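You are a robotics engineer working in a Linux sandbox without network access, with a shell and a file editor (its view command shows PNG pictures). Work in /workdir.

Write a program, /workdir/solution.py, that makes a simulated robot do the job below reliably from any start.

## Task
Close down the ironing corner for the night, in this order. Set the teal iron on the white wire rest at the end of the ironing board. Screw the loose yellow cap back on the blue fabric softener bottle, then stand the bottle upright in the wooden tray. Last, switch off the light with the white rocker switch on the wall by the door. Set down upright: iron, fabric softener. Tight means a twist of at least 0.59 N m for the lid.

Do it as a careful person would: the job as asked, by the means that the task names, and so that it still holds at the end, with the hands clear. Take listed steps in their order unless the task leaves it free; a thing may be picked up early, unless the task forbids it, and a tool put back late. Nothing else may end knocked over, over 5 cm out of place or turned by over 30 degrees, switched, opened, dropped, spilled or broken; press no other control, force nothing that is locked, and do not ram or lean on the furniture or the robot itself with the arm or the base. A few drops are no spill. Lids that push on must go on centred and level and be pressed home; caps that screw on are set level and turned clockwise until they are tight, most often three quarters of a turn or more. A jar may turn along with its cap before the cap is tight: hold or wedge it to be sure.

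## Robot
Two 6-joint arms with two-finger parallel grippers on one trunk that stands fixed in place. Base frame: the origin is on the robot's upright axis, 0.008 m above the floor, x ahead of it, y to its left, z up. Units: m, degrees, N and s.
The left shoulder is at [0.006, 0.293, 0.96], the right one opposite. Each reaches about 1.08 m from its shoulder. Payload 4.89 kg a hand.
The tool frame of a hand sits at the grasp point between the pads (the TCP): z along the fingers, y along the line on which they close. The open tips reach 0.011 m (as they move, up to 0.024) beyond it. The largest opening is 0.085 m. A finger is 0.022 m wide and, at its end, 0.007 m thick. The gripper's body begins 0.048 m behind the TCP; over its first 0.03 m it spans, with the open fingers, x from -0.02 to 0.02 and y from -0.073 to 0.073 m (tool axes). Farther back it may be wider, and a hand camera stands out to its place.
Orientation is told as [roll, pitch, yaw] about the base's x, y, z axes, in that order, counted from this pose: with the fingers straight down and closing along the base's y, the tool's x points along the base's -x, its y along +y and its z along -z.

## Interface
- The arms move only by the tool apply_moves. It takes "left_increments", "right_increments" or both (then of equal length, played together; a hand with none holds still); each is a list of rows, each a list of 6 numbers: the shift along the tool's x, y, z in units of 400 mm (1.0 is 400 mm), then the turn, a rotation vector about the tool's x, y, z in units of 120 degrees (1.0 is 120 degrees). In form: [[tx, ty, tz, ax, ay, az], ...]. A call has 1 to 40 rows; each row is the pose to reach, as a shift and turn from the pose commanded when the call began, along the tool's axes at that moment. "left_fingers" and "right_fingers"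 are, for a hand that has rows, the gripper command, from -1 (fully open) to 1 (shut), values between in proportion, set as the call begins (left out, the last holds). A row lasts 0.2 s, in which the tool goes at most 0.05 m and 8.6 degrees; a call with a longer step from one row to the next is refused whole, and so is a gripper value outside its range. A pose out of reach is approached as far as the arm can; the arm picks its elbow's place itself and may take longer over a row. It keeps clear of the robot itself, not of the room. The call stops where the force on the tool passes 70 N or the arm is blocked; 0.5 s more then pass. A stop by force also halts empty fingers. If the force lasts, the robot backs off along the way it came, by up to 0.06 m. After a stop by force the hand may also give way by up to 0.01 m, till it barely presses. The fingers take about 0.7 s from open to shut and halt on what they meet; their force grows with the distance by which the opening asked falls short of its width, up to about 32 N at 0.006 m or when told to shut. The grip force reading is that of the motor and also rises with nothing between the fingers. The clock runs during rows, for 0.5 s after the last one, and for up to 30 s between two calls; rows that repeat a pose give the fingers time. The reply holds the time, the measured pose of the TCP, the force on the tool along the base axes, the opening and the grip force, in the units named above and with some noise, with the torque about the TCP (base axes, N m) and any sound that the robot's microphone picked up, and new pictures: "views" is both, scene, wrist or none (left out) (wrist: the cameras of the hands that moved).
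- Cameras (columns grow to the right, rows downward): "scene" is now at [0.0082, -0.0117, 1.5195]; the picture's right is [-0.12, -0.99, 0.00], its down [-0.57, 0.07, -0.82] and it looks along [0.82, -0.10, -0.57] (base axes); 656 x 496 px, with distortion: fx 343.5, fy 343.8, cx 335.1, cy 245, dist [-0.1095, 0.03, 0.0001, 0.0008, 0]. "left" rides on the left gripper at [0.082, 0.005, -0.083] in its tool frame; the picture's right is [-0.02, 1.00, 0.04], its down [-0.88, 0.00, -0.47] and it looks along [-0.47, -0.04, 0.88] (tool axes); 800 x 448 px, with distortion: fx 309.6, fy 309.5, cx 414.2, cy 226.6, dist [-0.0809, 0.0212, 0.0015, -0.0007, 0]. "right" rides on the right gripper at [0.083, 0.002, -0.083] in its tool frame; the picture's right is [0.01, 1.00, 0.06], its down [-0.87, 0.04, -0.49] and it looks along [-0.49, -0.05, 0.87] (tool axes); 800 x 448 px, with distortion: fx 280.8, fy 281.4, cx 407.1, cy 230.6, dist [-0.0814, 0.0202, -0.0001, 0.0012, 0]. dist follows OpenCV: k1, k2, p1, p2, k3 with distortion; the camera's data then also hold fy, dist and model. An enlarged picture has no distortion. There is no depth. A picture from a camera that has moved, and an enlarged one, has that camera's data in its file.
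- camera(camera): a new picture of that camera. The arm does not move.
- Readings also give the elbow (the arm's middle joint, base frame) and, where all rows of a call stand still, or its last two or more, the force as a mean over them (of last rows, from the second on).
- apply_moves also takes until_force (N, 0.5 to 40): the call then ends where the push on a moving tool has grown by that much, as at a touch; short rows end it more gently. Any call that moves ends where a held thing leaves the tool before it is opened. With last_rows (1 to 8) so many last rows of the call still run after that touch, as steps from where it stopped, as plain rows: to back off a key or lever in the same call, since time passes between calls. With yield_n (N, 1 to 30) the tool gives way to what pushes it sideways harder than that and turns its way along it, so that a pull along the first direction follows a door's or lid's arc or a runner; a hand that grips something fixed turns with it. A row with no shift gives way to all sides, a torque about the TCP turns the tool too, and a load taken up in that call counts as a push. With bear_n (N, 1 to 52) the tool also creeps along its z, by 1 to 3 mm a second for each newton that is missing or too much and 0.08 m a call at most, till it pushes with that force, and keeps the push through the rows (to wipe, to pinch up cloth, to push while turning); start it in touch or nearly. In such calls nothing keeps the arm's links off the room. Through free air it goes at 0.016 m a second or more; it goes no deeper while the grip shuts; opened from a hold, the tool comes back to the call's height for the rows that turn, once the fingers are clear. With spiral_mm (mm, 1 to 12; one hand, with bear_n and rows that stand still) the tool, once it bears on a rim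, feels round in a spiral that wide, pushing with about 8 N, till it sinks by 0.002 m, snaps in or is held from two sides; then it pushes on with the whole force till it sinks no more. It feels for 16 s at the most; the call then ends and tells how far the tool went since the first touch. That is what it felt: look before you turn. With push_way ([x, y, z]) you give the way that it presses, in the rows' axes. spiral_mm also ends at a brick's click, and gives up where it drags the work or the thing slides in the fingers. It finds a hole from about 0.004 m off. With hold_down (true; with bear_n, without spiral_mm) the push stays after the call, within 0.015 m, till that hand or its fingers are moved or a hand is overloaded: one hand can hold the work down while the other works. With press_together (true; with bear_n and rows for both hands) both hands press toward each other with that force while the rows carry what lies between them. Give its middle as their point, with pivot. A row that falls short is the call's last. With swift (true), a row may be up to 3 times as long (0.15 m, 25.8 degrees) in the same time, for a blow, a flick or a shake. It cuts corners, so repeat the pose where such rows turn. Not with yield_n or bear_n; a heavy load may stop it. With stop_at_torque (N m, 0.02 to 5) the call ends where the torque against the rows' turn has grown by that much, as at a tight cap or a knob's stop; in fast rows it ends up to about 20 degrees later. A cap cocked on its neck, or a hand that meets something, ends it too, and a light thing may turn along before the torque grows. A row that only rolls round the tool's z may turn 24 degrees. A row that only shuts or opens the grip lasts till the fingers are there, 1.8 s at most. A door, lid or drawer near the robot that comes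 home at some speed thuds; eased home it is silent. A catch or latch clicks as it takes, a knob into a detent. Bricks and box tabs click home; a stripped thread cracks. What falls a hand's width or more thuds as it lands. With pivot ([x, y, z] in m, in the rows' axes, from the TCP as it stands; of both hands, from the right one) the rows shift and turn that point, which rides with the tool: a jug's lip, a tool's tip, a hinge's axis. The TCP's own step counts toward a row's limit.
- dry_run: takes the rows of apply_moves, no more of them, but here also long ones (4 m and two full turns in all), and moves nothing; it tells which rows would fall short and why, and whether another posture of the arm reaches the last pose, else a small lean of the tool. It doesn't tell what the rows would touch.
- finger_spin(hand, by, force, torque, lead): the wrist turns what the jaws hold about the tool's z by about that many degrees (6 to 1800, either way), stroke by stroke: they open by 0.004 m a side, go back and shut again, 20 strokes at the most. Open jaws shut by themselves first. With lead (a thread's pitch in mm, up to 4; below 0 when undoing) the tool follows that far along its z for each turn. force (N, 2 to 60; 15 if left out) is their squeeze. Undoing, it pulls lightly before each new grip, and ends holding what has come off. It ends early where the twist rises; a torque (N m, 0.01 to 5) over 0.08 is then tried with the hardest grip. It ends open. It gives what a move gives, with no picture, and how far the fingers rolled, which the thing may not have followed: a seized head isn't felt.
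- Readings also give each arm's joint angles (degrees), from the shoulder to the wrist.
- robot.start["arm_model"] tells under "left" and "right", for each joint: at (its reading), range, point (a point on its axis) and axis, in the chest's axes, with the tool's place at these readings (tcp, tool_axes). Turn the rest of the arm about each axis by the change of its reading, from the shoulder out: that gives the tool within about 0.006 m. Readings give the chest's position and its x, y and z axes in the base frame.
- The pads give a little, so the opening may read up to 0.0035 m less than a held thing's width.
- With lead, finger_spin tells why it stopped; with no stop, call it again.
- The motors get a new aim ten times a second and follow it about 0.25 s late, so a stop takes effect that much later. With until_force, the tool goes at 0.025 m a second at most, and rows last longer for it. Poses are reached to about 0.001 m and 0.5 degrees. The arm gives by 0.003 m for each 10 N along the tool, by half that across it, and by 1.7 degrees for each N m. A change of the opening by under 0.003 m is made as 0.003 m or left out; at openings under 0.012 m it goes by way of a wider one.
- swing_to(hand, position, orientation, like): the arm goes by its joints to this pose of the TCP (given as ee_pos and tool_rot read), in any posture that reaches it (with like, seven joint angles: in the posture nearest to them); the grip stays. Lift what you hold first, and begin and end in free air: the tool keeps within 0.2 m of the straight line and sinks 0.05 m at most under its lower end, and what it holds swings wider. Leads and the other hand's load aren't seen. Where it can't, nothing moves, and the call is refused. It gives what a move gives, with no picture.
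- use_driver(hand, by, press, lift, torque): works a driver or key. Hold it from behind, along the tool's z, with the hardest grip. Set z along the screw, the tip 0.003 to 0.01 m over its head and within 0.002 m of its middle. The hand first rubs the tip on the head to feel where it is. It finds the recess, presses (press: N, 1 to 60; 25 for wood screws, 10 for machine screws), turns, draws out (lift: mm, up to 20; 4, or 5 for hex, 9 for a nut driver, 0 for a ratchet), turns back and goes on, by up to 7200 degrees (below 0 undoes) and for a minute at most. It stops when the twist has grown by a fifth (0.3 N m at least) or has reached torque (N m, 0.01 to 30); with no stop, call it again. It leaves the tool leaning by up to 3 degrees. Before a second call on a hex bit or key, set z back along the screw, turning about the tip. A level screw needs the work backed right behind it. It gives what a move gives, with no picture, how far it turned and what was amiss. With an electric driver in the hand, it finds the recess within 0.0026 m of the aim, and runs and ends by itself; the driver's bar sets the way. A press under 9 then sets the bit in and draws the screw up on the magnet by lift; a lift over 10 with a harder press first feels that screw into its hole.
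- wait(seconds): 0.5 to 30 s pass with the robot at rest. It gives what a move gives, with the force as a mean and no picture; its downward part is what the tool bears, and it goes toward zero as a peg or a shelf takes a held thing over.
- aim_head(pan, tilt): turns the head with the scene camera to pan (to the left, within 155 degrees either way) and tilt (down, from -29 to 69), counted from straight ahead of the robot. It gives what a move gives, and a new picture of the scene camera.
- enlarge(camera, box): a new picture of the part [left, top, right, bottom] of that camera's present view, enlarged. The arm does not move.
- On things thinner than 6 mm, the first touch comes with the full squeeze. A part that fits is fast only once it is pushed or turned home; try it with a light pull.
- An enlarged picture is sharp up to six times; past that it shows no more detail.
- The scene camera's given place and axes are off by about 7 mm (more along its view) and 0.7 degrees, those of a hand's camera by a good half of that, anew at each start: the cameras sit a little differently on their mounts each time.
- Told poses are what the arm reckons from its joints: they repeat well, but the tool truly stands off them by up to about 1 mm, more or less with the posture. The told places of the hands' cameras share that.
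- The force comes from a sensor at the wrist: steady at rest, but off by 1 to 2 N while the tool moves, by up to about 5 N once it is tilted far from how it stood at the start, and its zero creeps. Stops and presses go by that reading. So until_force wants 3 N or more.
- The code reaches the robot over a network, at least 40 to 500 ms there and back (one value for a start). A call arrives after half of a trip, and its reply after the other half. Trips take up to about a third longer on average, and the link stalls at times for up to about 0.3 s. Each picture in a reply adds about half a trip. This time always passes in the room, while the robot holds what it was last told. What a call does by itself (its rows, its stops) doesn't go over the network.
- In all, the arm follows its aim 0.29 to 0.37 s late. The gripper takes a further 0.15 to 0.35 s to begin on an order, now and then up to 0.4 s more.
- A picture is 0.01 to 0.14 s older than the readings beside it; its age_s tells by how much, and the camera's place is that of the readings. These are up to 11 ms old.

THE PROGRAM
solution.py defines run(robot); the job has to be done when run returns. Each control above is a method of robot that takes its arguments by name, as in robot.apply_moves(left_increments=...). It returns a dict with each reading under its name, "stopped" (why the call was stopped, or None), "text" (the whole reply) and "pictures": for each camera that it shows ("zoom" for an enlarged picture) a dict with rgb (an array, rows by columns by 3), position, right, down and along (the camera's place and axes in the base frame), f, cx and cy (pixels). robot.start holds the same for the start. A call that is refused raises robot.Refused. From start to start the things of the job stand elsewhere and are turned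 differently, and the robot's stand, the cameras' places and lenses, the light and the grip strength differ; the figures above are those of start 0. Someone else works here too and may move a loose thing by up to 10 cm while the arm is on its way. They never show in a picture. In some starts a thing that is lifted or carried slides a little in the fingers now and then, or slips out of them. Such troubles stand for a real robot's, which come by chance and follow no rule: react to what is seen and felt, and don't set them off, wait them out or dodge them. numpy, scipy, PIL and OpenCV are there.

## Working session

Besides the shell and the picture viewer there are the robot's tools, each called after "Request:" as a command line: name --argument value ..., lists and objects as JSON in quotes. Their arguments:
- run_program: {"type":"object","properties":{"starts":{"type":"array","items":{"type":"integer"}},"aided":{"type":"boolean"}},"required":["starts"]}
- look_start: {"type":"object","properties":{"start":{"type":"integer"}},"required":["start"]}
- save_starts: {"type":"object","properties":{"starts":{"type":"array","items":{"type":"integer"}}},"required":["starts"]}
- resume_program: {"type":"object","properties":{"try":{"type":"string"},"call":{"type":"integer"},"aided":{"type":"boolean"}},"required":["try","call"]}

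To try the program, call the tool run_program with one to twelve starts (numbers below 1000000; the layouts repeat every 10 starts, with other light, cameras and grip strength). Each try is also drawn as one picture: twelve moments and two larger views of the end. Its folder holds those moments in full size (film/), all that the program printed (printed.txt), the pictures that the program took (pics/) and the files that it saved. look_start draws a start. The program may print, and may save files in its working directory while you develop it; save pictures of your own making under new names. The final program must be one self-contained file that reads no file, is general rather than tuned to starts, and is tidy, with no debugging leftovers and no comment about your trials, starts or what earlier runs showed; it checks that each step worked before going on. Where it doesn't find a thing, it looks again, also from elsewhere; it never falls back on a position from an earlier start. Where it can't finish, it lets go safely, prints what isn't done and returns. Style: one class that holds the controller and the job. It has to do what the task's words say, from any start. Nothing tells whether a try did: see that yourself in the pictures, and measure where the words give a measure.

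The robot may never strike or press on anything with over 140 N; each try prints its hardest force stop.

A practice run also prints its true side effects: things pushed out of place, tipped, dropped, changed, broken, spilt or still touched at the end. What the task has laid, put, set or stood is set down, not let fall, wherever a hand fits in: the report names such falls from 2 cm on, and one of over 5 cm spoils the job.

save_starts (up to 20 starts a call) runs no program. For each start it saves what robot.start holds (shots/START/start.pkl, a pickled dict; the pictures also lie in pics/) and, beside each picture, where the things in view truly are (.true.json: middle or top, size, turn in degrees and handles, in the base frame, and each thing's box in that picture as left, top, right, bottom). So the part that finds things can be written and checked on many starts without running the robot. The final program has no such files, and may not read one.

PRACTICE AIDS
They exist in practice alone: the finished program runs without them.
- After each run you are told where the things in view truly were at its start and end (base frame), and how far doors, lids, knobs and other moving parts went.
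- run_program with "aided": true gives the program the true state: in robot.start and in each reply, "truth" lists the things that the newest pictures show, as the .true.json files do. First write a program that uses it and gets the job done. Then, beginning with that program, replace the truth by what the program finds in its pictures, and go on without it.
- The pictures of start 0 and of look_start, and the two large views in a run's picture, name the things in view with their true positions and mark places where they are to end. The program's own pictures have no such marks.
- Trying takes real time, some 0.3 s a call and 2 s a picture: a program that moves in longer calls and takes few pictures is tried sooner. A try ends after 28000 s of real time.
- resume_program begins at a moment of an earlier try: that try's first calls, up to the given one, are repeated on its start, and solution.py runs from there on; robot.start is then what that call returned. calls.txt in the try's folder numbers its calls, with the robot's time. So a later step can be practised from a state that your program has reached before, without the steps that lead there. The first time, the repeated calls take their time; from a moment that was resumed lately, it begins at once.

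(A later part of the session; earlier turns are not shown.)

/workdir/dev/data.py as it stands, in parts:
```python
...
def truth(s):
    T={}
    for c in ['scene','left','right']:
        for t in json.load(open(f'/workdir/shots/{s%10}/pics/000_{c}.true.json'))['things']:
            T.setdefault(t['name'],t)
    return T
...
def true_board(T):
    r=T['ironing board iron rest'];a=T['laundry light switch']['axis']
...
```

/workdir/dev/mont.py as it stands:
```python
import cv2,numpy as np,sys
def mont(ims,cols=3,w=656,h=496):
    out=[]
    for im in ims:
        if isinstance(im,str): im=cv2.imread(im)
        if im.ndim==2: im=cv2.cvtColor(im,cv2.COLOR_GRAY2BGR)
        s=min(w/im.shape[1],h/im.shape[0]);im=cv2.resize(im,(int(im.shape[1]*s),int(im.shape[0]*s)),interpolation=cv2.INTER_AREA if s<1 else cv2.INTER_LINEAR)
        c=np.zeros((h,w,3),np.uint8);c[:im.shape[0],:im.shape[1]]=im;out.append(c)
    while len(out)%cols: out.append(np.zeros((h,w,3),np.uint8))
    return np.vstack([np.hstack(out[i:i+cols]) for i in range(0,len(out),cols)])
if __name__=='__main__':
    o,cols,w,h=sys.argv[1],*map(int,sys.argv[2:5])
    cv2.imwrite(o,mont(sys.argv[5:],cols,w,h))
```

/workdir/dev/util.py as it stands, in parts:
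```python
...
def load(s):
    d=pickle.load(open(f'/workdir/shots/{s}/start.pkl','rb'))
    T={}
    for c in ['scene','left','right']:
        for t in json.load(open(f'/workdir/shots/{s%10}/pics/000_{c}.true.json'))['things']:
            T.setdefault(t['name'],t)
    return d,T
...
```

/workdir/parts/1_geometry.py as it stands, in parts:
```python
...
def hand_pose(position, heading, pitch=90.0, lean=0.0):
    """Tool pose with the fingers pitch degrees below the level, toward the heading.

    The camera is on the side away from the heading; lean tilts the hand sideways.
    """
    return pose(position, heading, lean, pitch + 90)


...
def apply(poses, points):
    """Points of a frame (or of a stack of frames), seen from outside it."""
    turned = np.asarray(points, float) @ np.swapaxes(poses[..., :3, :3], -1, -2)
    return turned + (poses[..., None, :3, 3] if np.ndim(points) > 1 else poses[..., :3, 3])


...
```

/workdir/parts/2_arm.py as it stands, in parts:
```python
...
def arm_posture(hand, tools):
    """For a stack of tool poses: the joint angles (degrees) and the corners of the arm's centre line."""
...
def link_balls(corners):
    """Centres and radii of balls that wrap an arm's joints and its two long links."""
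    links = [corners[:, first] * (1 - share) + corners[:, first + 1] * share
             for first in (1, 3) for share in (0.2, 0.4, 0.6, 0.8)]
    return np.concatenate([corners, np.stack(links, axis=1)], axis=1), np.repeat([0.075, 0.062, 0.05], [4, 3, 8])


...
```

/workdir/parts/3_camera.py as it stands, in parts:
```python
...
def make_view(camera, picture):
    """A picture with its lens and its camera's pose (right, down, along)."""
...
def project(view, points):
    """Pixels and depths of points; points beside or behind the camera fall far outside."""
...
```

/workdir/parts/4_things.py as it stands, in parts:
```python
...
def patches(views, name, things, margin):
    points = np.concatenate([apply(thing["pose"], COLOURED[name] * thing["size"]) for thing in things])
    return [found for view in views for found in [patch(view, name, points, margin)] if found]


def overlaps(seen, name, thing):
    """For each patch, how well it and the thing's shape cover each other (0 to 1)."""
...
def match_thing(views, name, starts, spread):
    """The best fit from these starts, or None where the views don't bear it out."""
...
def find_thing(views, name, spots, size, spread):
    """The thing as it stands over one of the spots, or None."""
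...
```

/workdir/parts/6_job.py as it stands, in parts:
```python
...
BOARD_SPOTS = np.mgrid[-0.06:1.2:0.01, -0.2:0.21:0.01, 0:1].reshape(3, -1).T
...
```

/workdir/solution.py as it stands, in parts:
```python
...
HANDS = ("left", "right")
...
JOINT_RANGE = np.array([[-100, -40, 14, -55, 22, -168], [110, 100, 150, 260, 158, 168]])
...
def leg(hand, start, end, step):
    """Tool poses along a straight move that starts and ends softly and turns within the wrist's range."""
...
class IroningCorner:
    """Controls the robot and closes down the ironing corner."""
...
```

```bash
cd /workdir && cat dev/data.py; ls runs/013_start3 runs/013_start3/film; cat runs/013_start3/printed.txt | cut -c1-260 | head -90
```

```text
import glob,pickle,json,time,sys
sys.path.insert(0,'/workdir/dev')
from mont import mont
exec(''.join(open(f).read() for f in sorted(glob.glob('/workdir/parts/[0-8]*.py'))))
np.set_printoptions(precision=2,suppress=True,linewidth=200)
def truth(s):
    T={}
    for c in ['scene','left','right']:
        for t in json.load(open(f'/workdir/shots/{s%10}/pics/000_{c}.true.json'))['things']:
            T.setdefault(t['name'],t)
    return T
def views_of(run,cal=True):
    P,T=pickle.load(open(f'/workdir/runs/{run}/pics.pkl','rb'))
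    V=[]
    for p in P:
        v=make_view([c for c in MOUNT_SPREAD if p['tag'].startswith(c)][0],p);v['tag']=p['tag'];v['state']=p['state'];V.append(v)
    if cal:
        M=pickle.load(open('/workdir/dev/mounts.pkl','rb'))[int(run.split('start')[1])]
        for v in V: v['pose']=v['told']@M[v['camera']]
    return V
def true_board(T):
    r=T['ironing board iron rest'];a=T['laundry light switch']['axis']
    return pose(np.array(r['top'])+[0,0,0.019],(r['yaw']+np.degrees(np.arctan2(a[1],a[0])))/2)
def true_pose(t): return pose(t['centre'][:2]+[t['foot_top_z'][0]],t['yaw'])
def m6(M): return np.r_[M[:3,3]*1000,Rotation.from_matrix(M[:3,:3]).as_rotvec(degrees=True)]
def draw(V,name,th,margin=0.015,cols=5,w=320,h=260,out='v/a.png'):
    ims=[]
    for v in V:
        pts=apply(th['pose'],COLOURED[name]*th['size']);px=project(v,pts)[0]
        if not in_frame(v,px).any(): continue
        K=3;im=cv2.resize(v['rgb'][:,:,::-1],None,fx=K,fy=K);px=(px+.5)*K
        cv2.polylines(im,[cv2.convexHull(px.astype(np.int32))],True,(0,0,255),1)
        for p in (patch(v,name,pts,margin) or {'edge':[]})['edge']: cv2.circle(im,tuple(((p+.5)*K).astype(int)),2,(0,255,0),-1)
        a=np.maximum(px.min(0)-40,0).astype(int);b=(px.max(0)+40).astype(int)
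        ims.append(im[a[1]:b[1],a[0]:b[0]])
    cv2.imwrite(out,mont(ims,cols,w,h))
runs/013_start3:
calls.txt
film
film.png
pics
printed.txt
solution.py

runs/013_start3/film:
00_0s.png
01_23s.png
02_51s.png
03_77s.png
04_104s.png
05_138s.png
06_166s.png
07_207s.png
08_259s.png
09_323s.png
10_404s.png
11_486s.png
 > survey [] call 0
   # 3 None right {'camera': 'left'} None F None w None  {'taken': ''}
   # 7 None right {'camera': 'left'} None F None w None  {'taken': ''}
   # 10 None right {'camera': 'left'} None F None w None  {'taken': ''}
   # 14 None right {'camera': 'left'} None F None w None  {'taken': ''}
   # 17 None right {'camera': 'left'} None F None w None  {'taken': ''}
   # 20 None right {'camera': 'right'} None F None w None  {'taken': ''}
   # 23 None right {'camera': 'right'} None F None w None  {'taken': ''}
   # 27 None right {'camera': 'right'} None F None w None  {'taken': ''}
   # 31 None right {'camera': 'right'} None F None w None  {'taken': ''}
   # 34 None right {'camera': 'right'} None F None w None  {'taken': ''}
   # 36 None right {'camera': 'scene', 'box': [535, 126, 633, 234]} None F None w None  {'4.06 times; it has an f, cx and cy of its own': ''}
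      {'iron': [1.006, 1.006], 'bottle': [1.01, 1.01], 'cap': [1.009, 1.009], 'tray': [0.978, 0.897]} iron [-0.6 -0.8  0.3] 0d m0.96 | bottle [ 0.9 -0.   1.8] 0d m0.97 | cap [ 0.5  0.3 -0.1] 0d m0.91 | tray [-1.9 -0.3 -0.4] -0d m0.95
 > rest_iron [] call 36
 > take ['iron'] call 36
      plan iron right grasp [-84.   0. 180.] goal [-0.008  0.    -0.019] 90 0.0s
   # 41 None right {'camera': 'right'} None F None w None  {'taken': ''}
   # 42 None right {'camera': 'scene', 'box': [185, 142, 430, 392]} None F None w None  {'1.93 times; it has an f, cx and cy of its own': ''}
      #42 iron:2 bottle:2 cap:1 iron [-1.   1.   1.8] 0d m0.96 | bottle [-0.2  0.2  2.6] 0d m0.98 | cap [-0.9  0.   0.5] 0d m0.96 | tray [-1.9 -0.3 -0.4] -0d m0.95
   # 44 91.0 right {'until_force': 8} [0.5312, -0.081, 1.0119] F [-0.3, -0.3, 0.4] w 0.0851  
   # 45 93.0 right {'right_fingers': 1.0} [0.5309, -0.0813, 1.0111] F [-2.3, -1.6, 0.5] w 0.0292  
 > put ['right'] call 45
      TRUE iron [0.539, -0.089, 0.96] -> [0.539, -0.09, 0.983] yaw 134.0 134.0 tilt 0
      TRUE iron [0.539, -0.09, 0.983] -> [0.447, -0.199, 0.983] yaw 134.0 128.0 tilt 0
      TRUE iron [0.447, -0.199, 0.983] -> [0.447, -0.199, 0.959] yaw 128.0 128.0 tilt 0
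      TRUE iron [0.447, -0.199, 0.959] -> [0.447, -0.199, 0.942] yaw 128.0 128.0 tilt 1
   # 49 100.9 right {'until_force': 14} [0.4397, -0.1894, 0.9928] F [0.4, -0.1, -11.5] w 0.0292 stopped in row 8 (right hand): the force on the tool changed by as much as was asked; the commanded pose now l 
   # 51 103.7 right {'right_fingers': -1.0} [0.4393, -0.1895, 0.993] F [-0.2, 0.0, 0.1] w 0.0851  
   # 54 None right {'camera': 'right'} None F None w None  {'taken': ''}
   # 55 None right {'camera': 'scene', 'box': [185, 142, 486, 437]} None F None w None  {'1.60 times; it has an f, cx and cy of its own': ''}
      #55 iron:4 bottle:1 cap:0 tray:4 iron [-1.5  1.9  3.8] 1d m0.96 | bottle [-0.8  0.1  3.3] 1d m0.93 | cap [-0.9 -0.1  0.7] 0d m0.93 | tray [-5.  -2.   1.7] -0d m0.96
 > close_bottle [] call 55
   # 58 None right {'camera': 'scene', 'box': [185, 142, 486, 437]} None F None w None  {'1.60 times; it has an f, cx and cy of its own': ''}
      #58 iron:2 bottle:1 cap:0 tray:3 iron [-2.7  1.6  4.3] 1d m0.96 | bottle [-1.6 -0.1  3.5] 1d m0.98 | cap [-1.  -0.1  0.7] 0d m0.93 | tray [-7.  -2.4  3.4] -0d m0.95
 > take ['bottle'] call 58
      plan bottle left grasp [-11.   0. 160.] goal [0.15 0.07 0.  ] -75 0.4s
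   # 63 None right {'camera': 'left'} None F None w None  {'taken': ''}
   # 64 None right {'camera': 'scene', 'box': [185, 142, 486, 438]} None F None w None  {'1.59 times; it has an f, cx and cy of its own': ''}
      #64 iron:1 bottle:4 cap:2 tray:7 iron [-2.9  1.9  4.8] 1d m0.96 | bottle [1.5 0.6 1.7] 2d m0.96 | cap [ 0.6  0.6 -0.3] 0d m0.94 | tray [-1.6 -1.8 -0.4] -0d m0.97
   # 66 130.1 left {'until_force': 8} [0.7204, 0.0106, 1.1339] F [-0.4, -0.1, 0.2] w 0.0851  
   # 67 132.7 left {'left_fingers': 1.0} [0.7203, 0.0102, 1.1344] F [0.0, -0.5, 0.3] w 0.0414  
 > put ['left'] call 67
      TRUE fabric softener [0.719, 0.009, 1.016] -> [0.719, 0.008, 1.038] yaw -138.0 -137.0 tilt 0
      TRUE fabric softener [0.719, 0.008, 1.038] -> [0.524, -0.043, 1.038] yaw -137.0 143.0 tilt 1
      TRUE fabric softener [0.524, -0.043, 1.036] -> [0.524, -0.043, 1.016] yaw 143.0 143.0 tilt 0
   # 71 141.5 left {'until_force': 10} [0.5256, -0.0438, 1.1349] F [-0.6, -0.1, -5.1] w 0.0414 stopped in row 8 (left hand): the force on the tool changed by as much as was asked; the commanded pose now li 
   # 73 144.6 left {'left_fingers': -1.0} [0.5258, -0.0442, 1.1345] F [-0.6, -0.2, 0.3] w 0.0851  
   # 76 None right {'camera': 'left'} None F None w None  {'taken': ''}
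   # 77 None right {'camera': 'scene', 'box': [185, 180, 486, 438]} None F None w None  {'1.83 times; it has an f, cx and cy of its own': ''}
      #77 iron:3 bottle:3 cap:1 tray:3 iron [-2.4  0.8  3.3] 0d m0.95 | bottle [ 0.9 -0.9  1.6] 1d m0.95 | cap [ 1.4  0.3 -0.9] 0d m0.96 | tray [-3.5 -0.9  0.8] -0d m0.96
 > take ['bottle'] call 79
   # 85 None right {'camera': 'right'} None F None w None  {'taken': ''}
   # 86 None right {'camera': 'scene', 'box': [185, 180, 487, 437]} None F None w None  {'1.84 times; it has an f, cx and cy of its own': ''}
      #86 iron:7 bottle:2 cap:1 tray:4 iron [ 0.3  0.1 -3.1] 0d m0.81 | bottle [ 0.5 -0.7  1. ] -0d m0.91 | cap [ 1.3  0.1 -1.9] 0d m0.97 | tray [-1.  -1.4 -0.9] -0d m0.93
   # 88 168.1 right {'until_force': 8} [0.481, -0.0116, 1.0489] F [-1.7, 2.1, -1.1] w 0.0851  
   # 93 None right {'camera': 'right'} None F None w None  {'taken': ''}
   # 94 None right {'camera': 'scene', 'box': [185, 180, 486, 438]} None F None w None  {'1.83 times; it has an f, cx and cy of its own': ''}
      #94 iron:1 bottle:1 cap:1 tray:1 iron [ 0.3  0.3 -2.8] 0d m0.80 | bottle [ 0.1 -0.5  1.3] -0d m0.97 | cap [ 2.5  0.3 -2.1] 0d m0.97 | tray [-1.2 -1.2 -0.9] 0d m0.93
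   # 96 177.3 right {'until_force': 8} [0.4814, -0.0122, 1.0493] F [-1.7, 1.4, -1.4] w 0.0851  
   # 101 None right {'camera': 'right'} None F None w None  {'taken': ''}
   # 102 None right {'camera': 'scene', 'box': [185, 180, 486, 438]} None F None w None  {'1.83 times; it has an f, cx and cy of its own': ''}
      #102 iron:0 bottle:0 cap:1 tray:0 iron [ 0.3  0.4 -2.8] 1d m0.80 | bottle [-0.1 -0.7  1.1] -0d m0.97 | cap [ 3.4 -0.  -2.4] 0d m0.97 | tray [-1.4 -1.3 -0.7] 0d m0.93
   # 104 187.1 right {'until_force': 8} [0.4867, -0.0159, 1.045] F [-1.2, 1.5, -1.4] w 0.0851  
   # 109 None right {'camera': 'right'} None F None w None  {'taken': ''}
   # 110 None right {'camera': 'scene', 'box': [185, 180, 486, 438]} None F None w None  {'1.83 times; it has an f, cx and cy of its own': ''}
      #110 iron:1 bottle:0 cap:0 tray:0 iron [ 0.1  0.3 -3. ] 0d m0.80 | bottle [ 0.3 -0.9  1.3] -0d m0.98 | cap [ 3.7  0.1 -2.6] 0d m0.97 | tray [-1.6 -1.3 -0.7] 0d m0.93
   # 112 196.5 right {'until_force': 8} [0.482, -0.012, 1.0495] F [-1.4, 1.7, -1.3] w 0.0851  
Trying to screw the cap on the bottle: the bottle can't be grasped.
 > let_go [] call 114
 > close_bottle [] call 117
   # 118 None right {'camera': 'scene', 'box': [185, 180, 486, 438]} None F None w None  {'1.83 times; it has an f, cx and cy of its own': ''}
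      #118 iron:3 bottle:1 cap:1 tray:2 iron [-0.2  0.6 -0.4] 1d m0.97 | bottle [-0.4 -0.2  2. ] -1d m0.97 | cap [ 2.3  0.4 -2.5] 0d m0.95 | tray [-2.6 -1.1  0. ] -0d m0.97
 > take ['bottle'] call 118
   # 124 None right {'camera': 'right'} None F None w None  {'taken': ''}
   # 125 None right {'camera': 'scene', 'box': [185, 180, 486, 437]} None F None w None  {'1.84 times; it has an f, cx and cy of its own': ''}
      #125 iron:3 bottle:1 cap:1 tray:1 iron [ 0.2  0.4 -2.8] 1d m0.80 | bottle [-0.2 -0.7  1.1] -0d m0.98 | cap [ 3.3 -0.1 -2.5] 0d m0.97 | tray [-1.9 -1.6 -0.4] -0d m0.93
   # 127 224.2 right {'until_force': 8} [0.4864, -0.0173, 1.0446] F [-1.6, 1.8, -1.6] w 0.0851  
   # 132 None right {'camera': 'right'} None F None w None  {'taken': ''}
   # 133 None right {'camera': 'scene', 'box': [185, 180, 486, 438]} None F None w None  {'1.83 times; it has an f, cx and cy of its own': ''}
      #133 iron:1 bottle:1 cap:0 tray:1 iron [ 0.2  0.3 -2.9] 0d m0.80 | bottle [-0.6 -0.2  0.9] -1d m0.98 | cap [ 3.5  0.2 -2.6] 0d m0.98 | tray [-1.5 -1.2 -0.5] 0d m0.93
   # 135 234.2 right {'until_force': 8} [0.4915, -0.0186, 1.0418] F [-1.3, 1.7, -1.2] w 0.0851  
   # 136 236.6 right {'right_fingers': 1.0} [0.491, -0.0186, 1.0422] F [-3.1, 1.7, -1.3] w 0.0607  
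 > side_views ['left', 'bottle'] call 137
   # 142 None right {'camera': 'left'} None F None w None  {'taken': ''}
   # 146 None right {'camera': 'left'} None F None w None  {'taken': ''}
 > take ['cap'] call 146
   # 151 None right {'camera': 'left'} None F None w None  {'taken': ''}
   # 152 None right {'camera': 'scene', 'box': [185, 180, 486, 438]} None F None w None  {'1.83 times; it has an f, cx and cy of its own': ''}
      #152 iron:1 tray:5 iron [ 0.5  0.5 -2.6] 1d m0.91 | bottle [-13.   -1.7  -3.6] 8d m0.80 | cap [ 3.5  0.2 -2.6] 0d m0.98 | tray [-3.6 -1.1 -1. ] -1d m0.97
Trying to screw the cap on the bottle: the cap isn't to be seen.
```

```bash
cd /workdir && ls -la runs/013_start2 runs/013_start3 | head -40; ls runs/013_start3/pics | head -100 | tr '\n' ' '; sed -n 84,92p runs/013_start3/calls.txt | cut -c1-600; tail -5 runs/013_start3/printed.txt | cut -c1-300; df -h . | tail -1
```

```text
runs/013_start2:
total 984
drwxr-xr-x  4 agent agent   4096 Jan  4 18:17 .
drwxr-xr-x 24 agent agent   4096 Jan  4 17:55 ..
-rw-r--r--  1 agent agent   3392 Jan  1  1970 calls.txt
drwxr-xr-x  2 agent agent   4096 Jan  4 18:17 film
-rw-r--r--  1 agent agent 916061 Jan  1  1970 film.png
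drwxr-xr-x  2 agent agent   4096 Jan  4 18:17 pics
-rw-r--r--  1 agent agent  10898 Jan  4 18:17 printed.txt
-rw-r--r--  1 agent agent  56605 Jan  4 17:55 solution.py

runs/013_start3:
total 1532
drwxr-xr-x  4 agent agent    4096 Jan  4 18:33 .
drwxr-xr-x 24 agent agent    4096 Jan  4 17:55 ..
-rw-r--r--  1 agent agent    6119 Jan  1  1970 calls.txt
drwxr-xr-x  2 agent agent    4096 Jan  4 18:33 film
-rw-r--r--  1 agent agent 1458969 Jan  1  1970 film.png
drwxr-xr-x  2 agent agent    4096 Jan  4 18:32 pics
-rw-r--r--  1 agent agent   17823 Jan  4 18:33 printed.txt
-rw-r--r--  1 agent agent   56605 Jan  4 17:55 solution.py
000_left.json 000_left.png 000_right.json 000_right.png 000_scene.json 000_scene.png 004_left.json 004_left.png 009_left.json 009_left.png 013_left.json 013_left.png 019_left.json 019_left.png 022_left.json 022_left.png 026_right.json 026_right.png 030_right.json 030_right.png 035_right.json 035_right.png 040_right.json 040_right.png 044_right.json 044_right.png 045_scene.json 045_scene.png 046_zoom.json 046_zoom.png 053_right.json 053_right.png 054_zoom.json 054_zoom.png 069_right.json 069_right.png 070_zoom.json 070_zoom.png 074_zoom.json 074_zoom.png 080_left.json 080_left.png 081_zoom.json 081_zoom.png 096_left.json 096_left.png 097_zoom.json 097_zoom.png 106_right.json 106_right.png 107_zoom.json 107_zoom.png 115_right.json 115_right.png 116_zoom.json 116_zoom.png 124_right.json 124_right.png 125_zoom.json 125_zoom.png 133_right.json 133_right.png 134_zoom.json 134_zoom.png 144_zoom.json 144_zoom.png 151_right.json 151_right.png 152_zoom.json 152_zoom.png 159_right.json 159_right.png 160_zoom.json 160_zoom.png 171_left.json 171_left.png 175_left.json 175_left.png 181_left.json 181_left.png 182_zoom.json 182_zoom.png 196_zoom.json 196_zoom.png 203_right.json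 203_right.png 204_zoom.json 204_zoom.png 211_right.json 211_right.png 212_zoom.json 212_zoom.png 219_right.json 219_right.png 220_zoom.json 220_zoom.png 228_right.json 228_right.png 229_zoom.json 229_zoom.png 84 163.7 s wait
85 163.8 s camera
86 164.0 s enlarge
87 165.7 s apply_moves
88 168.1 s apply_moves
89 169.2 s wait
90 170.5 s apply_moves
91 171.7 s wait
92 172.8 s wait
 > let_go [] call 291
   # 294 478.6 right {'right_fingers': -1.0} [0.4886, -0.015, 1.0413] F [-1.8, 1.0, -1.7] w 0.0851  
While clearing the right hand: the right arm stopped (it fell short).
Not done: screw the cap on the bottle; stand the bottle in the tray; switch off the light.
cpu 39 calls 298 pictures 72
/dev/vda        252G  2.3G   79G   3% /
```

```bash
cd /workdir && ls -la runs/010_start0/ | head -20; cat > /tmp/a.py <<'E'
exec(open('dev/data.py').read())
for p in ([0.51,-0.033,1.03],[0.4814,-0.0122,1.0493],[0.44,0.02,1.08]):
    t=hand_pose(p,-37,30)
    j,c=arm_posture('right',t[None]);print(j,c[0,-1],c[0,3],c[0,4])
s=pickle.load(open('shots/3/start.pkl','rb'))
for j in s['arm_model']['right']['joints'] if 'joints' in s['arm_model']['right'] else [s['arm_model']['right']]: print(j)
E
python3 /tmp/a.py
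```

```text
total 19604
drwxr-xr-x  4 agent agent     4096 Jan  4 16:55 .
drwxr-xr-x 24 agent agent     4096 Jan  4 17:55 ..
-rw-r--r--  1 agent agent      506 Jan  1  1970 calls.txt
drwxr-xr-x  2 agent agent     4096 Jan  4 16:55 film
-rw-r--r--  1 agent agent  1124576 Jan  1  1970 film.png
drwxr-xr-x  2 agent agent     4096 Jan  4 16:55 pics
-rw-r--r--  1 agent agent 18916466 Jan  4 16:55 pics.pkl
-rw-r--r--  1 agent agent        0 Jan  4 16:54 printed.txt
-rw-r--r--  1 agent agent     4799 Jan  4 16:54 solution.py
[[ 47.93  20.46 104.09 133.25 149.61  79.94]] [0.34 0.09 1.15] [ 0.16 -0.31  1.36] [ 0.38 -0.07  1.14]
[[ 51.46  18.79 101.32 122.79 149.96  86.92]] [0.31 0.11 1.17] [ 0.15 -0.31  1.36] [ 0.36 -0.05  1.17]
[[ 56.61  17.72  95.25 106.74 149.8   97.2 ]] [0.27 0.15 1.2 ] [ 0.13 -0.31  1.36] [ 0.33 -0.01  1.21]
{'at': [17.6, -9.99, 0.0, 61.73, 51.72, 89.98, 17.62], 'range': [[-170.0, 170.0], [-95.0, 112.0], [0.0, 0.0], [2.0, 164.0], [-66.0, 273.0], [-170.0, 170.0], [-175.0, 175.0]], 'point': [[0.06, -0.42, 0.0], [0.0183, -0.2885, 0.0], [0.0183, -0.2885, 0.0], [-0.0124, -0.4356, 0.4186], [0.281, -0.3425, 0.6613], [0.2426, -0.2215, 0.6613], [0.3379, -0.1912, 0.5612]], 'axis': [[0.0, 0.0, 1.0], [-0.3025, 0.9532, 0.0], [0.0, 0.0, 0.0], [-0.3025, 0.9532, 0.0], [0.3025, -0.9532, 0.0], [-0.9532, -0.3025, 0.0004], [-0.0005, 0.0002, -1.0]], 'slides': [False, False, False, False, False, False, False], 'tcp': [0.3378, -0.1912, 0.4192], 'tool_axes': [[-1.0, 0.0003, 0.0005], [0.0003, 1.0, 0.0002], [-0.0005, 0.0002, -1.0]]}
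```

View /workdir/runs/013_start3/film/08_259s.png

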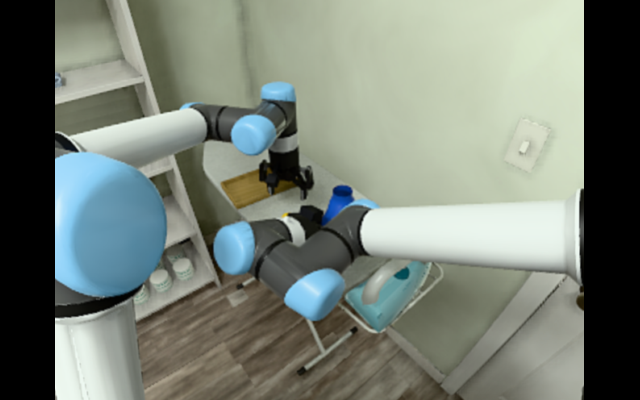

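```bash
cd /workdir && cat > dev/probe_dry.py <<'E'


def run(robot):
    import pickle
    job=IroningCorner(robot);out=[];rng=np.random.default_rng(int(abs(robot.start['left_ee_pos'][0])*1e4))
    def probe(hand,goal):
        part=leg(hand,job.aim[hand],goal,0.05)
        part=part[np.unique(np.linspace(0,len(part)-1,8).round().astype(int))][1:]
        steps=inv(job.aim[hand])@part
        turns=Rotation.from_matrix(steps[:,:3,:3]).as_rotvec(degrees=True)
        rows=np.column_stack([steps[:,:3,3]/0.4,turns/120]).round(6).tolist()
        try: r=robot.dry_run(**{hand+'_increments':rows})
        except robot.Refused as e: r={'text':'REFUSED '+str(e)}
        out.append((hand,part,{k:v for k,v in r.items() if k!='pictures'}));return r
    for p in ([0.44,0.02,1.08],[0.4814,-0.0122,1.0493],[0.51,-0.033,1.03]):
        print(p,probe('right',hand_pose(p,-37,30))['text'])
    n=0
    while n<150:
        hand=HANDS[rng.integers(2)];s=1 if hand=='left' else -1
        goal=hand_pose([rng.uniform(0.35,0.9),s*rng.uniform(0.0,0.6),rng.uniform(0.9,1.3)],rng.uniform(-150,150),rng.uniform(10,125),rng.uniform(-24,24)*(rng.random()<0.3))
        j=arm_posture(hand,goal[None])[0][0]
        spare=np.minimum(j-JOINT_RANGE[0],JOINT_RANGE[1]-j).min()
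        if spare>0 and (spare<25 or rng.random()<0.25):
            probe(hand,goal);n+=1
    pickle.dump(out,open('dry.pkl','wb'))
E
cat parts/[0-8]*.py dev/probe_dry.py > solution.py
```

```text
(no output)
```

Request:
run_program --starts '[3,4]' --aided true

```text
start 3: the program ran to its end; ended at 18 s after 153 calls; force stops 0; side effects: none; picture: runs/014_start3/film.png
truly, at the start (base frame, m): iron middle [0.539, -0.089, 0.96], turned 134.0 degrees; ironing board iron rest top [0.453, -0.193, 0.866], turned 39.0 degrees; fabric softener middle [0.719, 0.009, 1.016], turned -138.0 degrees; guest amenity tray top [0.859, 0.22, 0.891], turned -55.0 degrees; laundry light switch middle [0.585, -0.469, 1.206], turned to 12.0 degrees (shut -12.0, open 12.0)
truly, at the end (base frame, m): iron middle [0.539, -0.089, 0.96], turned 134.0 degrees; ironing board iron rest top [0.453, -0.193, 0.866], turned 39.0 degrees; fabric softener middle [0.719, 0.009, 1.016], turned -138.0 degrees; guest amenity tray top [0.859, 0.22, 0.891], turned -55.0 degrees; laundry light switch middle [0.585, -0.469, 1.206], turned to 12.0 degrees (shut -12.0, open 12.0)
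truly, parts that move: laundry light switch turns from -12 (shut) to 12 (open) degrees: 12 at the start, 12 to 12 on the way, 12 at the end
[0.44, 0.02, 1.08] every row is in reach
[0.4814, -0.0122, 1.0493] every row is in reach
[0.51, -0.033, 1.03] right hand would fall short: row 7 (row 7: the arm would meet the robot's body; short by 0.018 m and 3.0 degrees; no clear posture reaches the last pose from here; it does with the tool turned by [-6.0, 5.0, -13.0] degrees about the base axes)

start 4: the program ran to its end; ended at 60 s after 153 calls; force stops 0; side effects: none; picture: runs/014_start4/film.png
truly, at the start (base frame, m): iron middle [0.754, 0.028, 0.947], turned -146.0 degrees; ironing board iron rest top [0.541, -0.058, 0.853], turned 50.0 degrees; fabric softener middle [0.761, 0.4, 1.003], turned 7.0 degrees; guest amenity tray top [0.946, 0.3, 0.878], turned 58.0 degrees; laundry light switch middle [0.655, -0.387, 1.193], turned to 12.0 degrees (shut -12.0, open 12.0)
truly, at the end (base frame, m): iron middle [0.754, 0.028, 0.947], turned -146.0 degrees; ironing board iron rest top [0.541, -0.058, 0.853], turned 50.0 degrees; fabric softener middle [0.761, 0.4, 1.003], turned 7.0 degrees; guest amenity tray top [0.946, 0.3, 0.878], turned 58.0 degrees; laundry light switch middle [0.655, -0.387, 1.193], turned to 12.0 degrees (shut -12.0, open 12.0)
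truly, parts that move: laundry light switch turns from -12 (shut) to 12 (open) degrees: 12 at the start, 12 to 12 on the way, 12 at the end
[0.44, 0.02, 1.08] every row is in reach
[0.4814, -0.0122, 1.0493] every row is in reach
[0.51, -0.033, 1.03] right hand would fall short: row 7 (row 7: the arm would meet the robot's body; short by 0.015 m and 3.0 degrees; no clear posture reaches the last pose from here; it does with the tool turned by [-6.0, 5.0, -13.0] degrees about the base axes)
```

```bash
cd /workdir; cat > /tmp/a.py <<'E'
exec(open('dev/data.py').read())
import re
D=[d for s in (3,4) for d in pickle.load(open(f'runs/014_start{s}/dry.pkl','rb'))]
ok=[]
for hand,part,r in D:
    j,c=arm_posture(hand,part)
    t=r['text']
    if 'every row' in t: ok+=list(j);continue
    m=re.search(r'\(row (\d): ([^;]*);([^;]*)',t)
    if not m: print(t[:200]);continue
    k=int(m.group(1))-1
    print(hand[0],k,j[k].round(),part[k,:3,3],m.group(2),m.group(3))
ok=np.array(ok);print(len(ok),ok.min(0),ok.max(0))
print(ok[ok[:,4]>140].round());print(ok[ok[:,4]<35].round())
E
python3 /tmp/a.py
```

```text
r 6 [ 48.  20. 104. 133. 150.  80.] [ 0.51 -0.03  1.03] the arm would meet the robot's body  short by 0.018 m and 3.0 degrees
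l 6 [-12.  44. 138. 243. 152.  42.] [0.46 0.58 0.91] the arm would meet the robot's body  short by 0.025 m and 5.0 degrees
l 6 [ 21.  49.  67. 155. 147.  46.] [0.86 0.18 1.03] the arm would meet the robot's body  short by 0.007 m and 1.0 degrees
r 5 [ 16. -19. 133. 118. 154.  86.] [ 0.4  -0.41  1.1 ] the arm would meet the robot's body  short by 0.032 m and 8.0 degrees
r 5 [  9.  -2. 127. 150. 152.  62.] [ 0.51 -0.43  1.1 ] the arm would meet the robot's body  short by 0.03 m and 7.0 degrees
l 3 [-49. -51. 135.  82.  44. -93.] [0.39 0.33 1.1 ] the arm would meet the robot's body  short by 0.031 m and 6.0 degrees
r 6 [ 48.  20. 104. 133. 150.  80.] [ 0.51 -0.03  1.03] the arm would meet the robot's body  short by 0.015 m and 3.0 degrees
l 6 [ 48.  19. 103. 124. 153.  88.] [0.5  0.04 1.05] the arm would meet the robot's body  short by 0.025 m and 5.0 degrees
r 5 [ 38.  38.  73. 120. 153.  80.] [ 0.69 -0.02  1.07] the arm would meet the robot's body  short by 0.038 m and 7.0 degrees
l 5 [ 16.  29.  91. 130. 149.  57.] [0.72 0.3  1.03] the arm would meet the robot's body  short by 0.028 m and 4.0 degrees
r 6 [  7.  -1.  94. 106. 148.  75.] [ 0.57 -0.43  1.26] the arm would meet the robot's body  short by 0.004 m and 1.0 degrees
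r 5 [ 33.  39.  94. 161. 153.  43.] [ 0.69 -0.11  0.98] the arm would meet the robot's body  short by 0.057 m and 8.0 degrees
l 3 [-53. -57. 126.  65.  44. -97.] [0.37 0.31 1.16] the arm would meet the robot's body  short by 0.032 m and 9.0 degrees
2048 [ -72.42  -48.01   14.11   12.58   22.49 -166.49] [ 56.61  67.27 149.77 221.92 157.78 167.65]
[[ 56.  13.  98. 111. 146.  90.]
 [ 57.  18.  95. 107. 150.  97.]
 [ 50.  14. 103. 124. 146.  81.]
 [ 51.  19. 101. 123. 150.  87.]
 [ -9.  27.  92.  98. 143. 115.]
 [-11.  34.  84.  88. 144. 126.]
 [ 35.  27. 105. 124. 142. 115.]
 [  4.   8. 111. 124. 143.  63.]
 [  4.  11. 110. 124. 146.  66.]
 [ 43.  -1. 116. 104. 142. 120.]
 [ 43.   9. 112.  92. 145. 140.]
 [ 43.  15. 109.  85. 145. 151.]
 [ 23.  48.  58.  95. 142. 109.]
 [ 23.  57.  44.  82. 144. 118.]
 [ 46.  -3. 121. 129. 142.  77.]
 [ 47.   2. 122. 130. 146.  82.]
 [ 27.   4. 124. 130. 147.  88.]
 [ 25.  17. 121. 120. 155. 109.]
 [ 24.  22. 118. 112. 158. 120.]
 [ 23.  25. 103. 188. 152.  27.]
 [ 22.  31.  99. 195. 155.  23.]
 [ 28.  -5. 131. 145. 141.  66.]
 [ 20.  44.  84. 175. 145.  26.]
 [ 20.  50.  79. 180. 148.  22.]
 [ 39.  32.  97. 168. 142.  44.]
 [ 39.  35.  95. 172. 144.  43.]
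 [-11. -17. 138. 134. 141.  72.]
 [-13. -12. 138. 138. 144.  76.]
 [ 54.   4. 118. 120. 146.  91.]
 [ 56.   8. 117. 117. 150.  99.]
 [ 42. -13. 112. 105. 141.  81.]
 [ -7.  20.  79.  87. 144. 127.]
 [ -9.  28.  69.  75. 145. 139.]
 [ 21.   1.  85.  80. 146.  97.]
 [ 17.  12.  75.  55. 153. 125.]
 [ 16.  16.  70.  45. 154. 134.]
 [ 44.  10. 122. 101. 141. 127.]
 [ 43.  16. 120.  96. 142. 136.]
 [ 56.  14.  96. 110. 146.  90.]
 [ 57.  18.  95. 107. 150.  97.]
 [ 51.  15. 102. 124. 146.  82.]
 [ 51.  19. 101. 123. 150.  87.]
 [ -7.  42.  89. 154. 144.  63.]
 [  8. -10. 113.  76. 144. 122.]
 [  2.   2. 107.  61. 145. 144.]
 [ -1.   8. 104.  56. 144. 152.]
 [ 31.  31.  82. 111. 147.  92.]
 [ 29.  45.  67.  89. 155. 115.]
 [ 28.  52.  57.  74. 157. 127.]
 [  5. -11. 106.  93. 146.  91.]
 [  3.  -9. 105.  91. 149.  97.]
 [ 23.  53.  78. 190. 143.  21.]
 [ 19.  13.  93.  99. 142. 104.]
 [ 19.  18.  88.  92. 144. 112.]
 [ 41.  24.  85.  81. 142. 130.]
 [ 39.  41.  69.  56. 141. 157.]
 [ 28.   4. 118. 112. 140. 102.]
 [ 27.   6. 118. 111. 142. 107.]
 [ 47.   8. 112. 176. 148.  30.]
 [ 47.  11. 111. 182. 150.  27.]
 [ 35.  12. 117. 137. 140.  80.]]
[[ -38.  -25.  119.   90.   35.  -94.]
 [ -42.  -15.  115.   74.   30. -119.]
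 [ -43.   -8.  111.   64.   29. -133.]
 [  -0.   30.   48.   70.   34. -103.]
 [  -0.   37.   35.   56.   33. -113.]
 [ -22.   38.   94.  172.   30.  -46.]
 [ -23.   44.   88.  173.   26.  -47.]
 [ -27.   -2.  132.  115.   34. -108.]
 [ -29.   15.  122.   95.   33. -136.]
 [ -29.   22.  116.   87.   34. -146.]
 [   3.  -22.  132.  162.   34.   -9.]
 [   3.  -17.  134.  174.   30.   -5.]
 [  -1.    3.  111.  134.   31.  -68.]
 [  -2.    7.  109.  128.   26.  -77.]
 [ -39.  -10.  110.  107.   32.  -83.]
 [ -40.   -6.  108.  102.   29.  -90.]
 [ -25.   24.   94.  104.   30. -106.]
 [ -25.   49.   61.   61.   28. -142.]
 [ -25.   58.   46.   46.   29. -152.]
 [  -3.   45.   84.  181.   31.  -34.]
 [ -14.   -7.  126.  178.   33.  -36.]
 [  -0.   32.   96.  155.   32.  -59.]
 [  -1.   38.   91.  151.   27.  -65.]
 [ -30.   26.   87.  119.   32.  -83.]
 [ -32.   40.   69.   96.   25. -104.]
 [ -33.   50.   53.   76.   22. -119.]
 [ -47.  -41.  110.   77.   32.  -81.]
 [ -56.  -35.  107.   50.   25. -114.]
 [ -58.  -31.  105.   40.   24. -127.]
 [   2.   42.   73.  170.   31.  -31.]
 [   2.   50.   64.  172.   25.  -29.]
 [ -51.  -23.  125.   64.   31. -133.]
 [ -52.  -18.  123.   60.   31. -140.]
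 [  -7.    3.  105.  109.   33. -109.]
 [ -25.   33.   63.  101.   32.  -83.]
 [ -25.   39.   55.   94.   30.  -89.]
 [ -27.   -4.  133.  152.   31.  -63.]]
```

```bash
cd /workdir && cat > /tmp/a.py <<'E'
exec(open('dev/data.py').read())
ims=[cv2.imread(f'runs/013_start3/pics/{n}.png') for n in ('171_left','175_left','181_left','182_zoom','159_right','080_left')]
cv2.imwrite('v/a.png',mont(ims,2,700,392))
E
python3 /tmp/a.py; cat runs/013_start3/pics/181_left.json
```

```text
{"position": [0.584, 0.1153, 1.0909], "right": [0.2331, 0.9698, -0.0724], "down": [0.9012, -0.1874, 0.3908], "along": [0.3654, -0.1563, -0.9176], "f": 279.5, "cx": 394.8, "cy": 225.4, "fy": 279.7, "dist": [-0.0882, 0.0194, 0.0, 0.0028, 0], "model": "radial", "age_s": 0.033}
```

View /workdir/v/a.png

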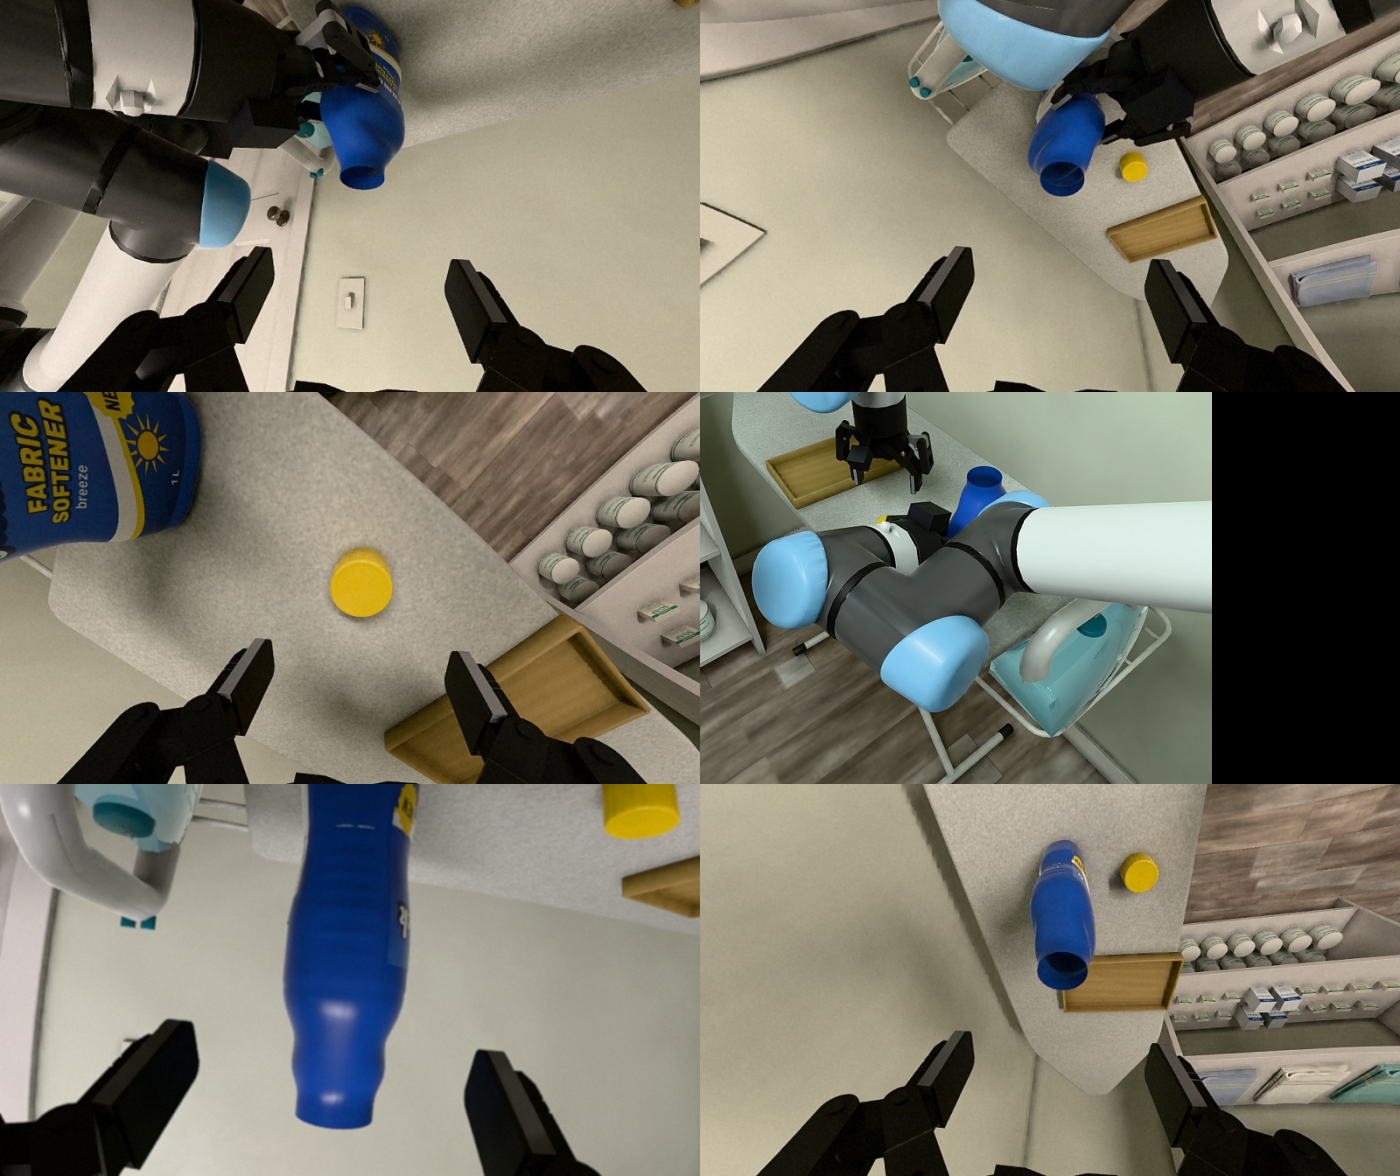

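```bash
cd /workdir; cat > /tmp/a.py <<'E'
exec(open('dev/data.py').read())
def load(run,n):
    p=json.load(open(f'runs/{run}/pics/{n}.json'));p['rgb']=cv2.imread(f'runs/{run}/pics/{n}.png')[:,:,::-1]
    c=n.split('_')[1];return make_view('scene' if c=='zoom' else c,p)
V=[load('013_start3',n) for n in ('181_left','182_zoom')]
T=truth(3);print(T.get('lid'))
th={'pose':true_pose(T['lid']),'size':np.ones(3)}
seen=patches(V,'cap',[th],0.02);print(len(seen),[s['hull'].sum() for s in seen],overlaps(seen,'cap',th))
print(match_thing(V[:1],'cap',[th],[0.005,0.005,0.002,0,0,0,0,0,0]))
ims=[cv2.imread('runs/013_start3/pics/171_left.png')[:300,150:550],cv2.imread('runs/013_start3/pics/175_left.png')[:300,350:750],cv2.imread('start0/pics/000_scene.png'),cv2.imread('runs/013_start3/pics/054_zoom.png')]
cv2.imwrite('v/a.png',mont(ims,2,700,525))
E
python3 /tmp/a.py
```

```text
NoneTraceback (most recent call last):
  File "/tmp/a.py", line 7, in <module>
    th={'pose':true_pose(T['lid']),'size':np.ones(3)}
                         ~^^^^^^^
KeyError: 'lid'
```

View /workdir/v/a.png

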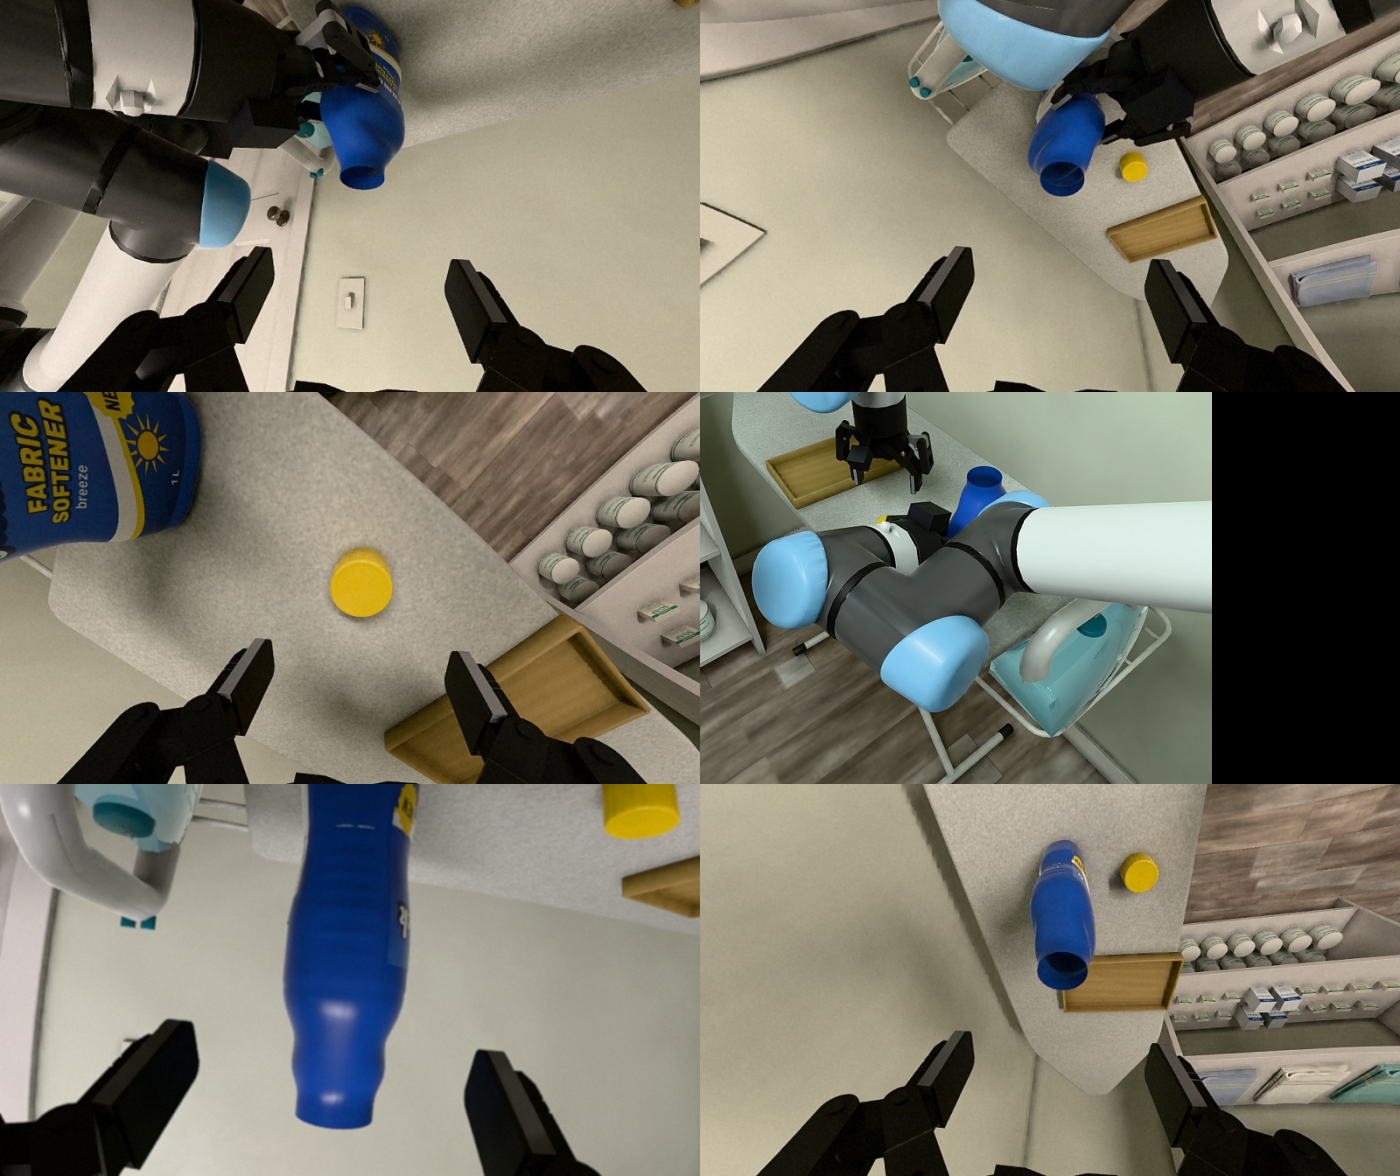

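```bash
cd /workdir && cat >> dev/data.py <<'E'
def load(run,n):
    p=json.load(open(f'/workdir/runs/{run}/pics/{n}.json'));p['rgb']=cv2.imread(f'/workdir/runs/{run}/pics/{n}.png')[:,:,::-1]
    c=n.split('_')[1];return make_view('scene' if c=='zoom' else c,p)
E
cat > /tmp/a.py <<'E'
exec(open('dev/data.py').read())
V=[load('013_start3',n) for n in ('181_left','182_zoom')]
B=true_board(truth(3))
th=find_thing(V[:1],'cap',apply(B,BOARD_SPOTS),np.ones(3),[0.05,0.05,0.004,0,0,0,0,0,0]);print(th)
seen=patches(V,'cap',[th],0.02);print(len(seen),[s['hull'].sum() for s in seen],overlaps(seen,'cap',th))
ims=[cv2.imread('runs/013_start3/pics/171_left.png')[:300,150:550],cv2.imread('runs/013_start3/pics/175_left.png')[:300,350:750],cv2.imread('start0/pics/000_scene.png'),cv2.imread('runs/013_start3/pics/054_zoom.png')]
cv2.imwrite('v/b.png',mont(ims,2,600,450))
# which pixels did the arm mask cover?
for hand,t in (('right',hand_pose([0.491,-0.0186,1.042],-37,30)),):
    c,r=link_balls(arm_posture(hand,t[None])[1]);px,d=project(V[0],c[0]);print(np.c_[px,d,r,r/d*280])
E
python3 /tmp/a.py
```

```text
{'pose': array([[1.  , 0.  , 0.  , 0.65],
       [0.  , 1.  , 0.  , 0.1 ],
       [0.  , 0.  , 1.  , 0.89],
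       [0.  , 0.  , 0.  , 1.  ]]), 'size': array([1., 1., 1.]), 'match': np.float64(0.9622641509433962)}
2 [np.int64(4437), np.int64(68)] [np.float64(0.9622641509433962), np.float64(0.062100456621004566)]
[[ -13637.13   -9246.52       0.01       0.07    1704.63]
 [-156368.09 -146684.72       0.         0.07   21000.  ]
 [-129713.26  -86513.66       0.         0.07   21000.  ]
 [-145779.19  -56392.81       0.         0.07   21000.  ]
 [ -60078.21  -38988.8        0.         0.06   17360.  ]
 [ -43934.12  -69288.69       0.         0.06   17360.  ]
 [ -19605.99  -56656.38       0.         0.06   17360.  ]
 [-151040.15 -134644.18       0.         0.05   14000.  ]
 [-145710.79 -122606.27       0.         0.05   14000.  ]
 [-140379.89 -110571.46       0.         0.05   14000.  ]
 [-135047.39  -98540.35       0.         0.05   14000.  ]
 [-128639.17  -52908.23       0.         0.05   14000.  ]
 [-111499.22  -49424.65       0.         0.05   14000.  ]
 [ -94359.27  -45942.66       0.         0.05   14000.  ]
 [ -77219.14  -42463.31       0.         0.05   14000.  ]]
```

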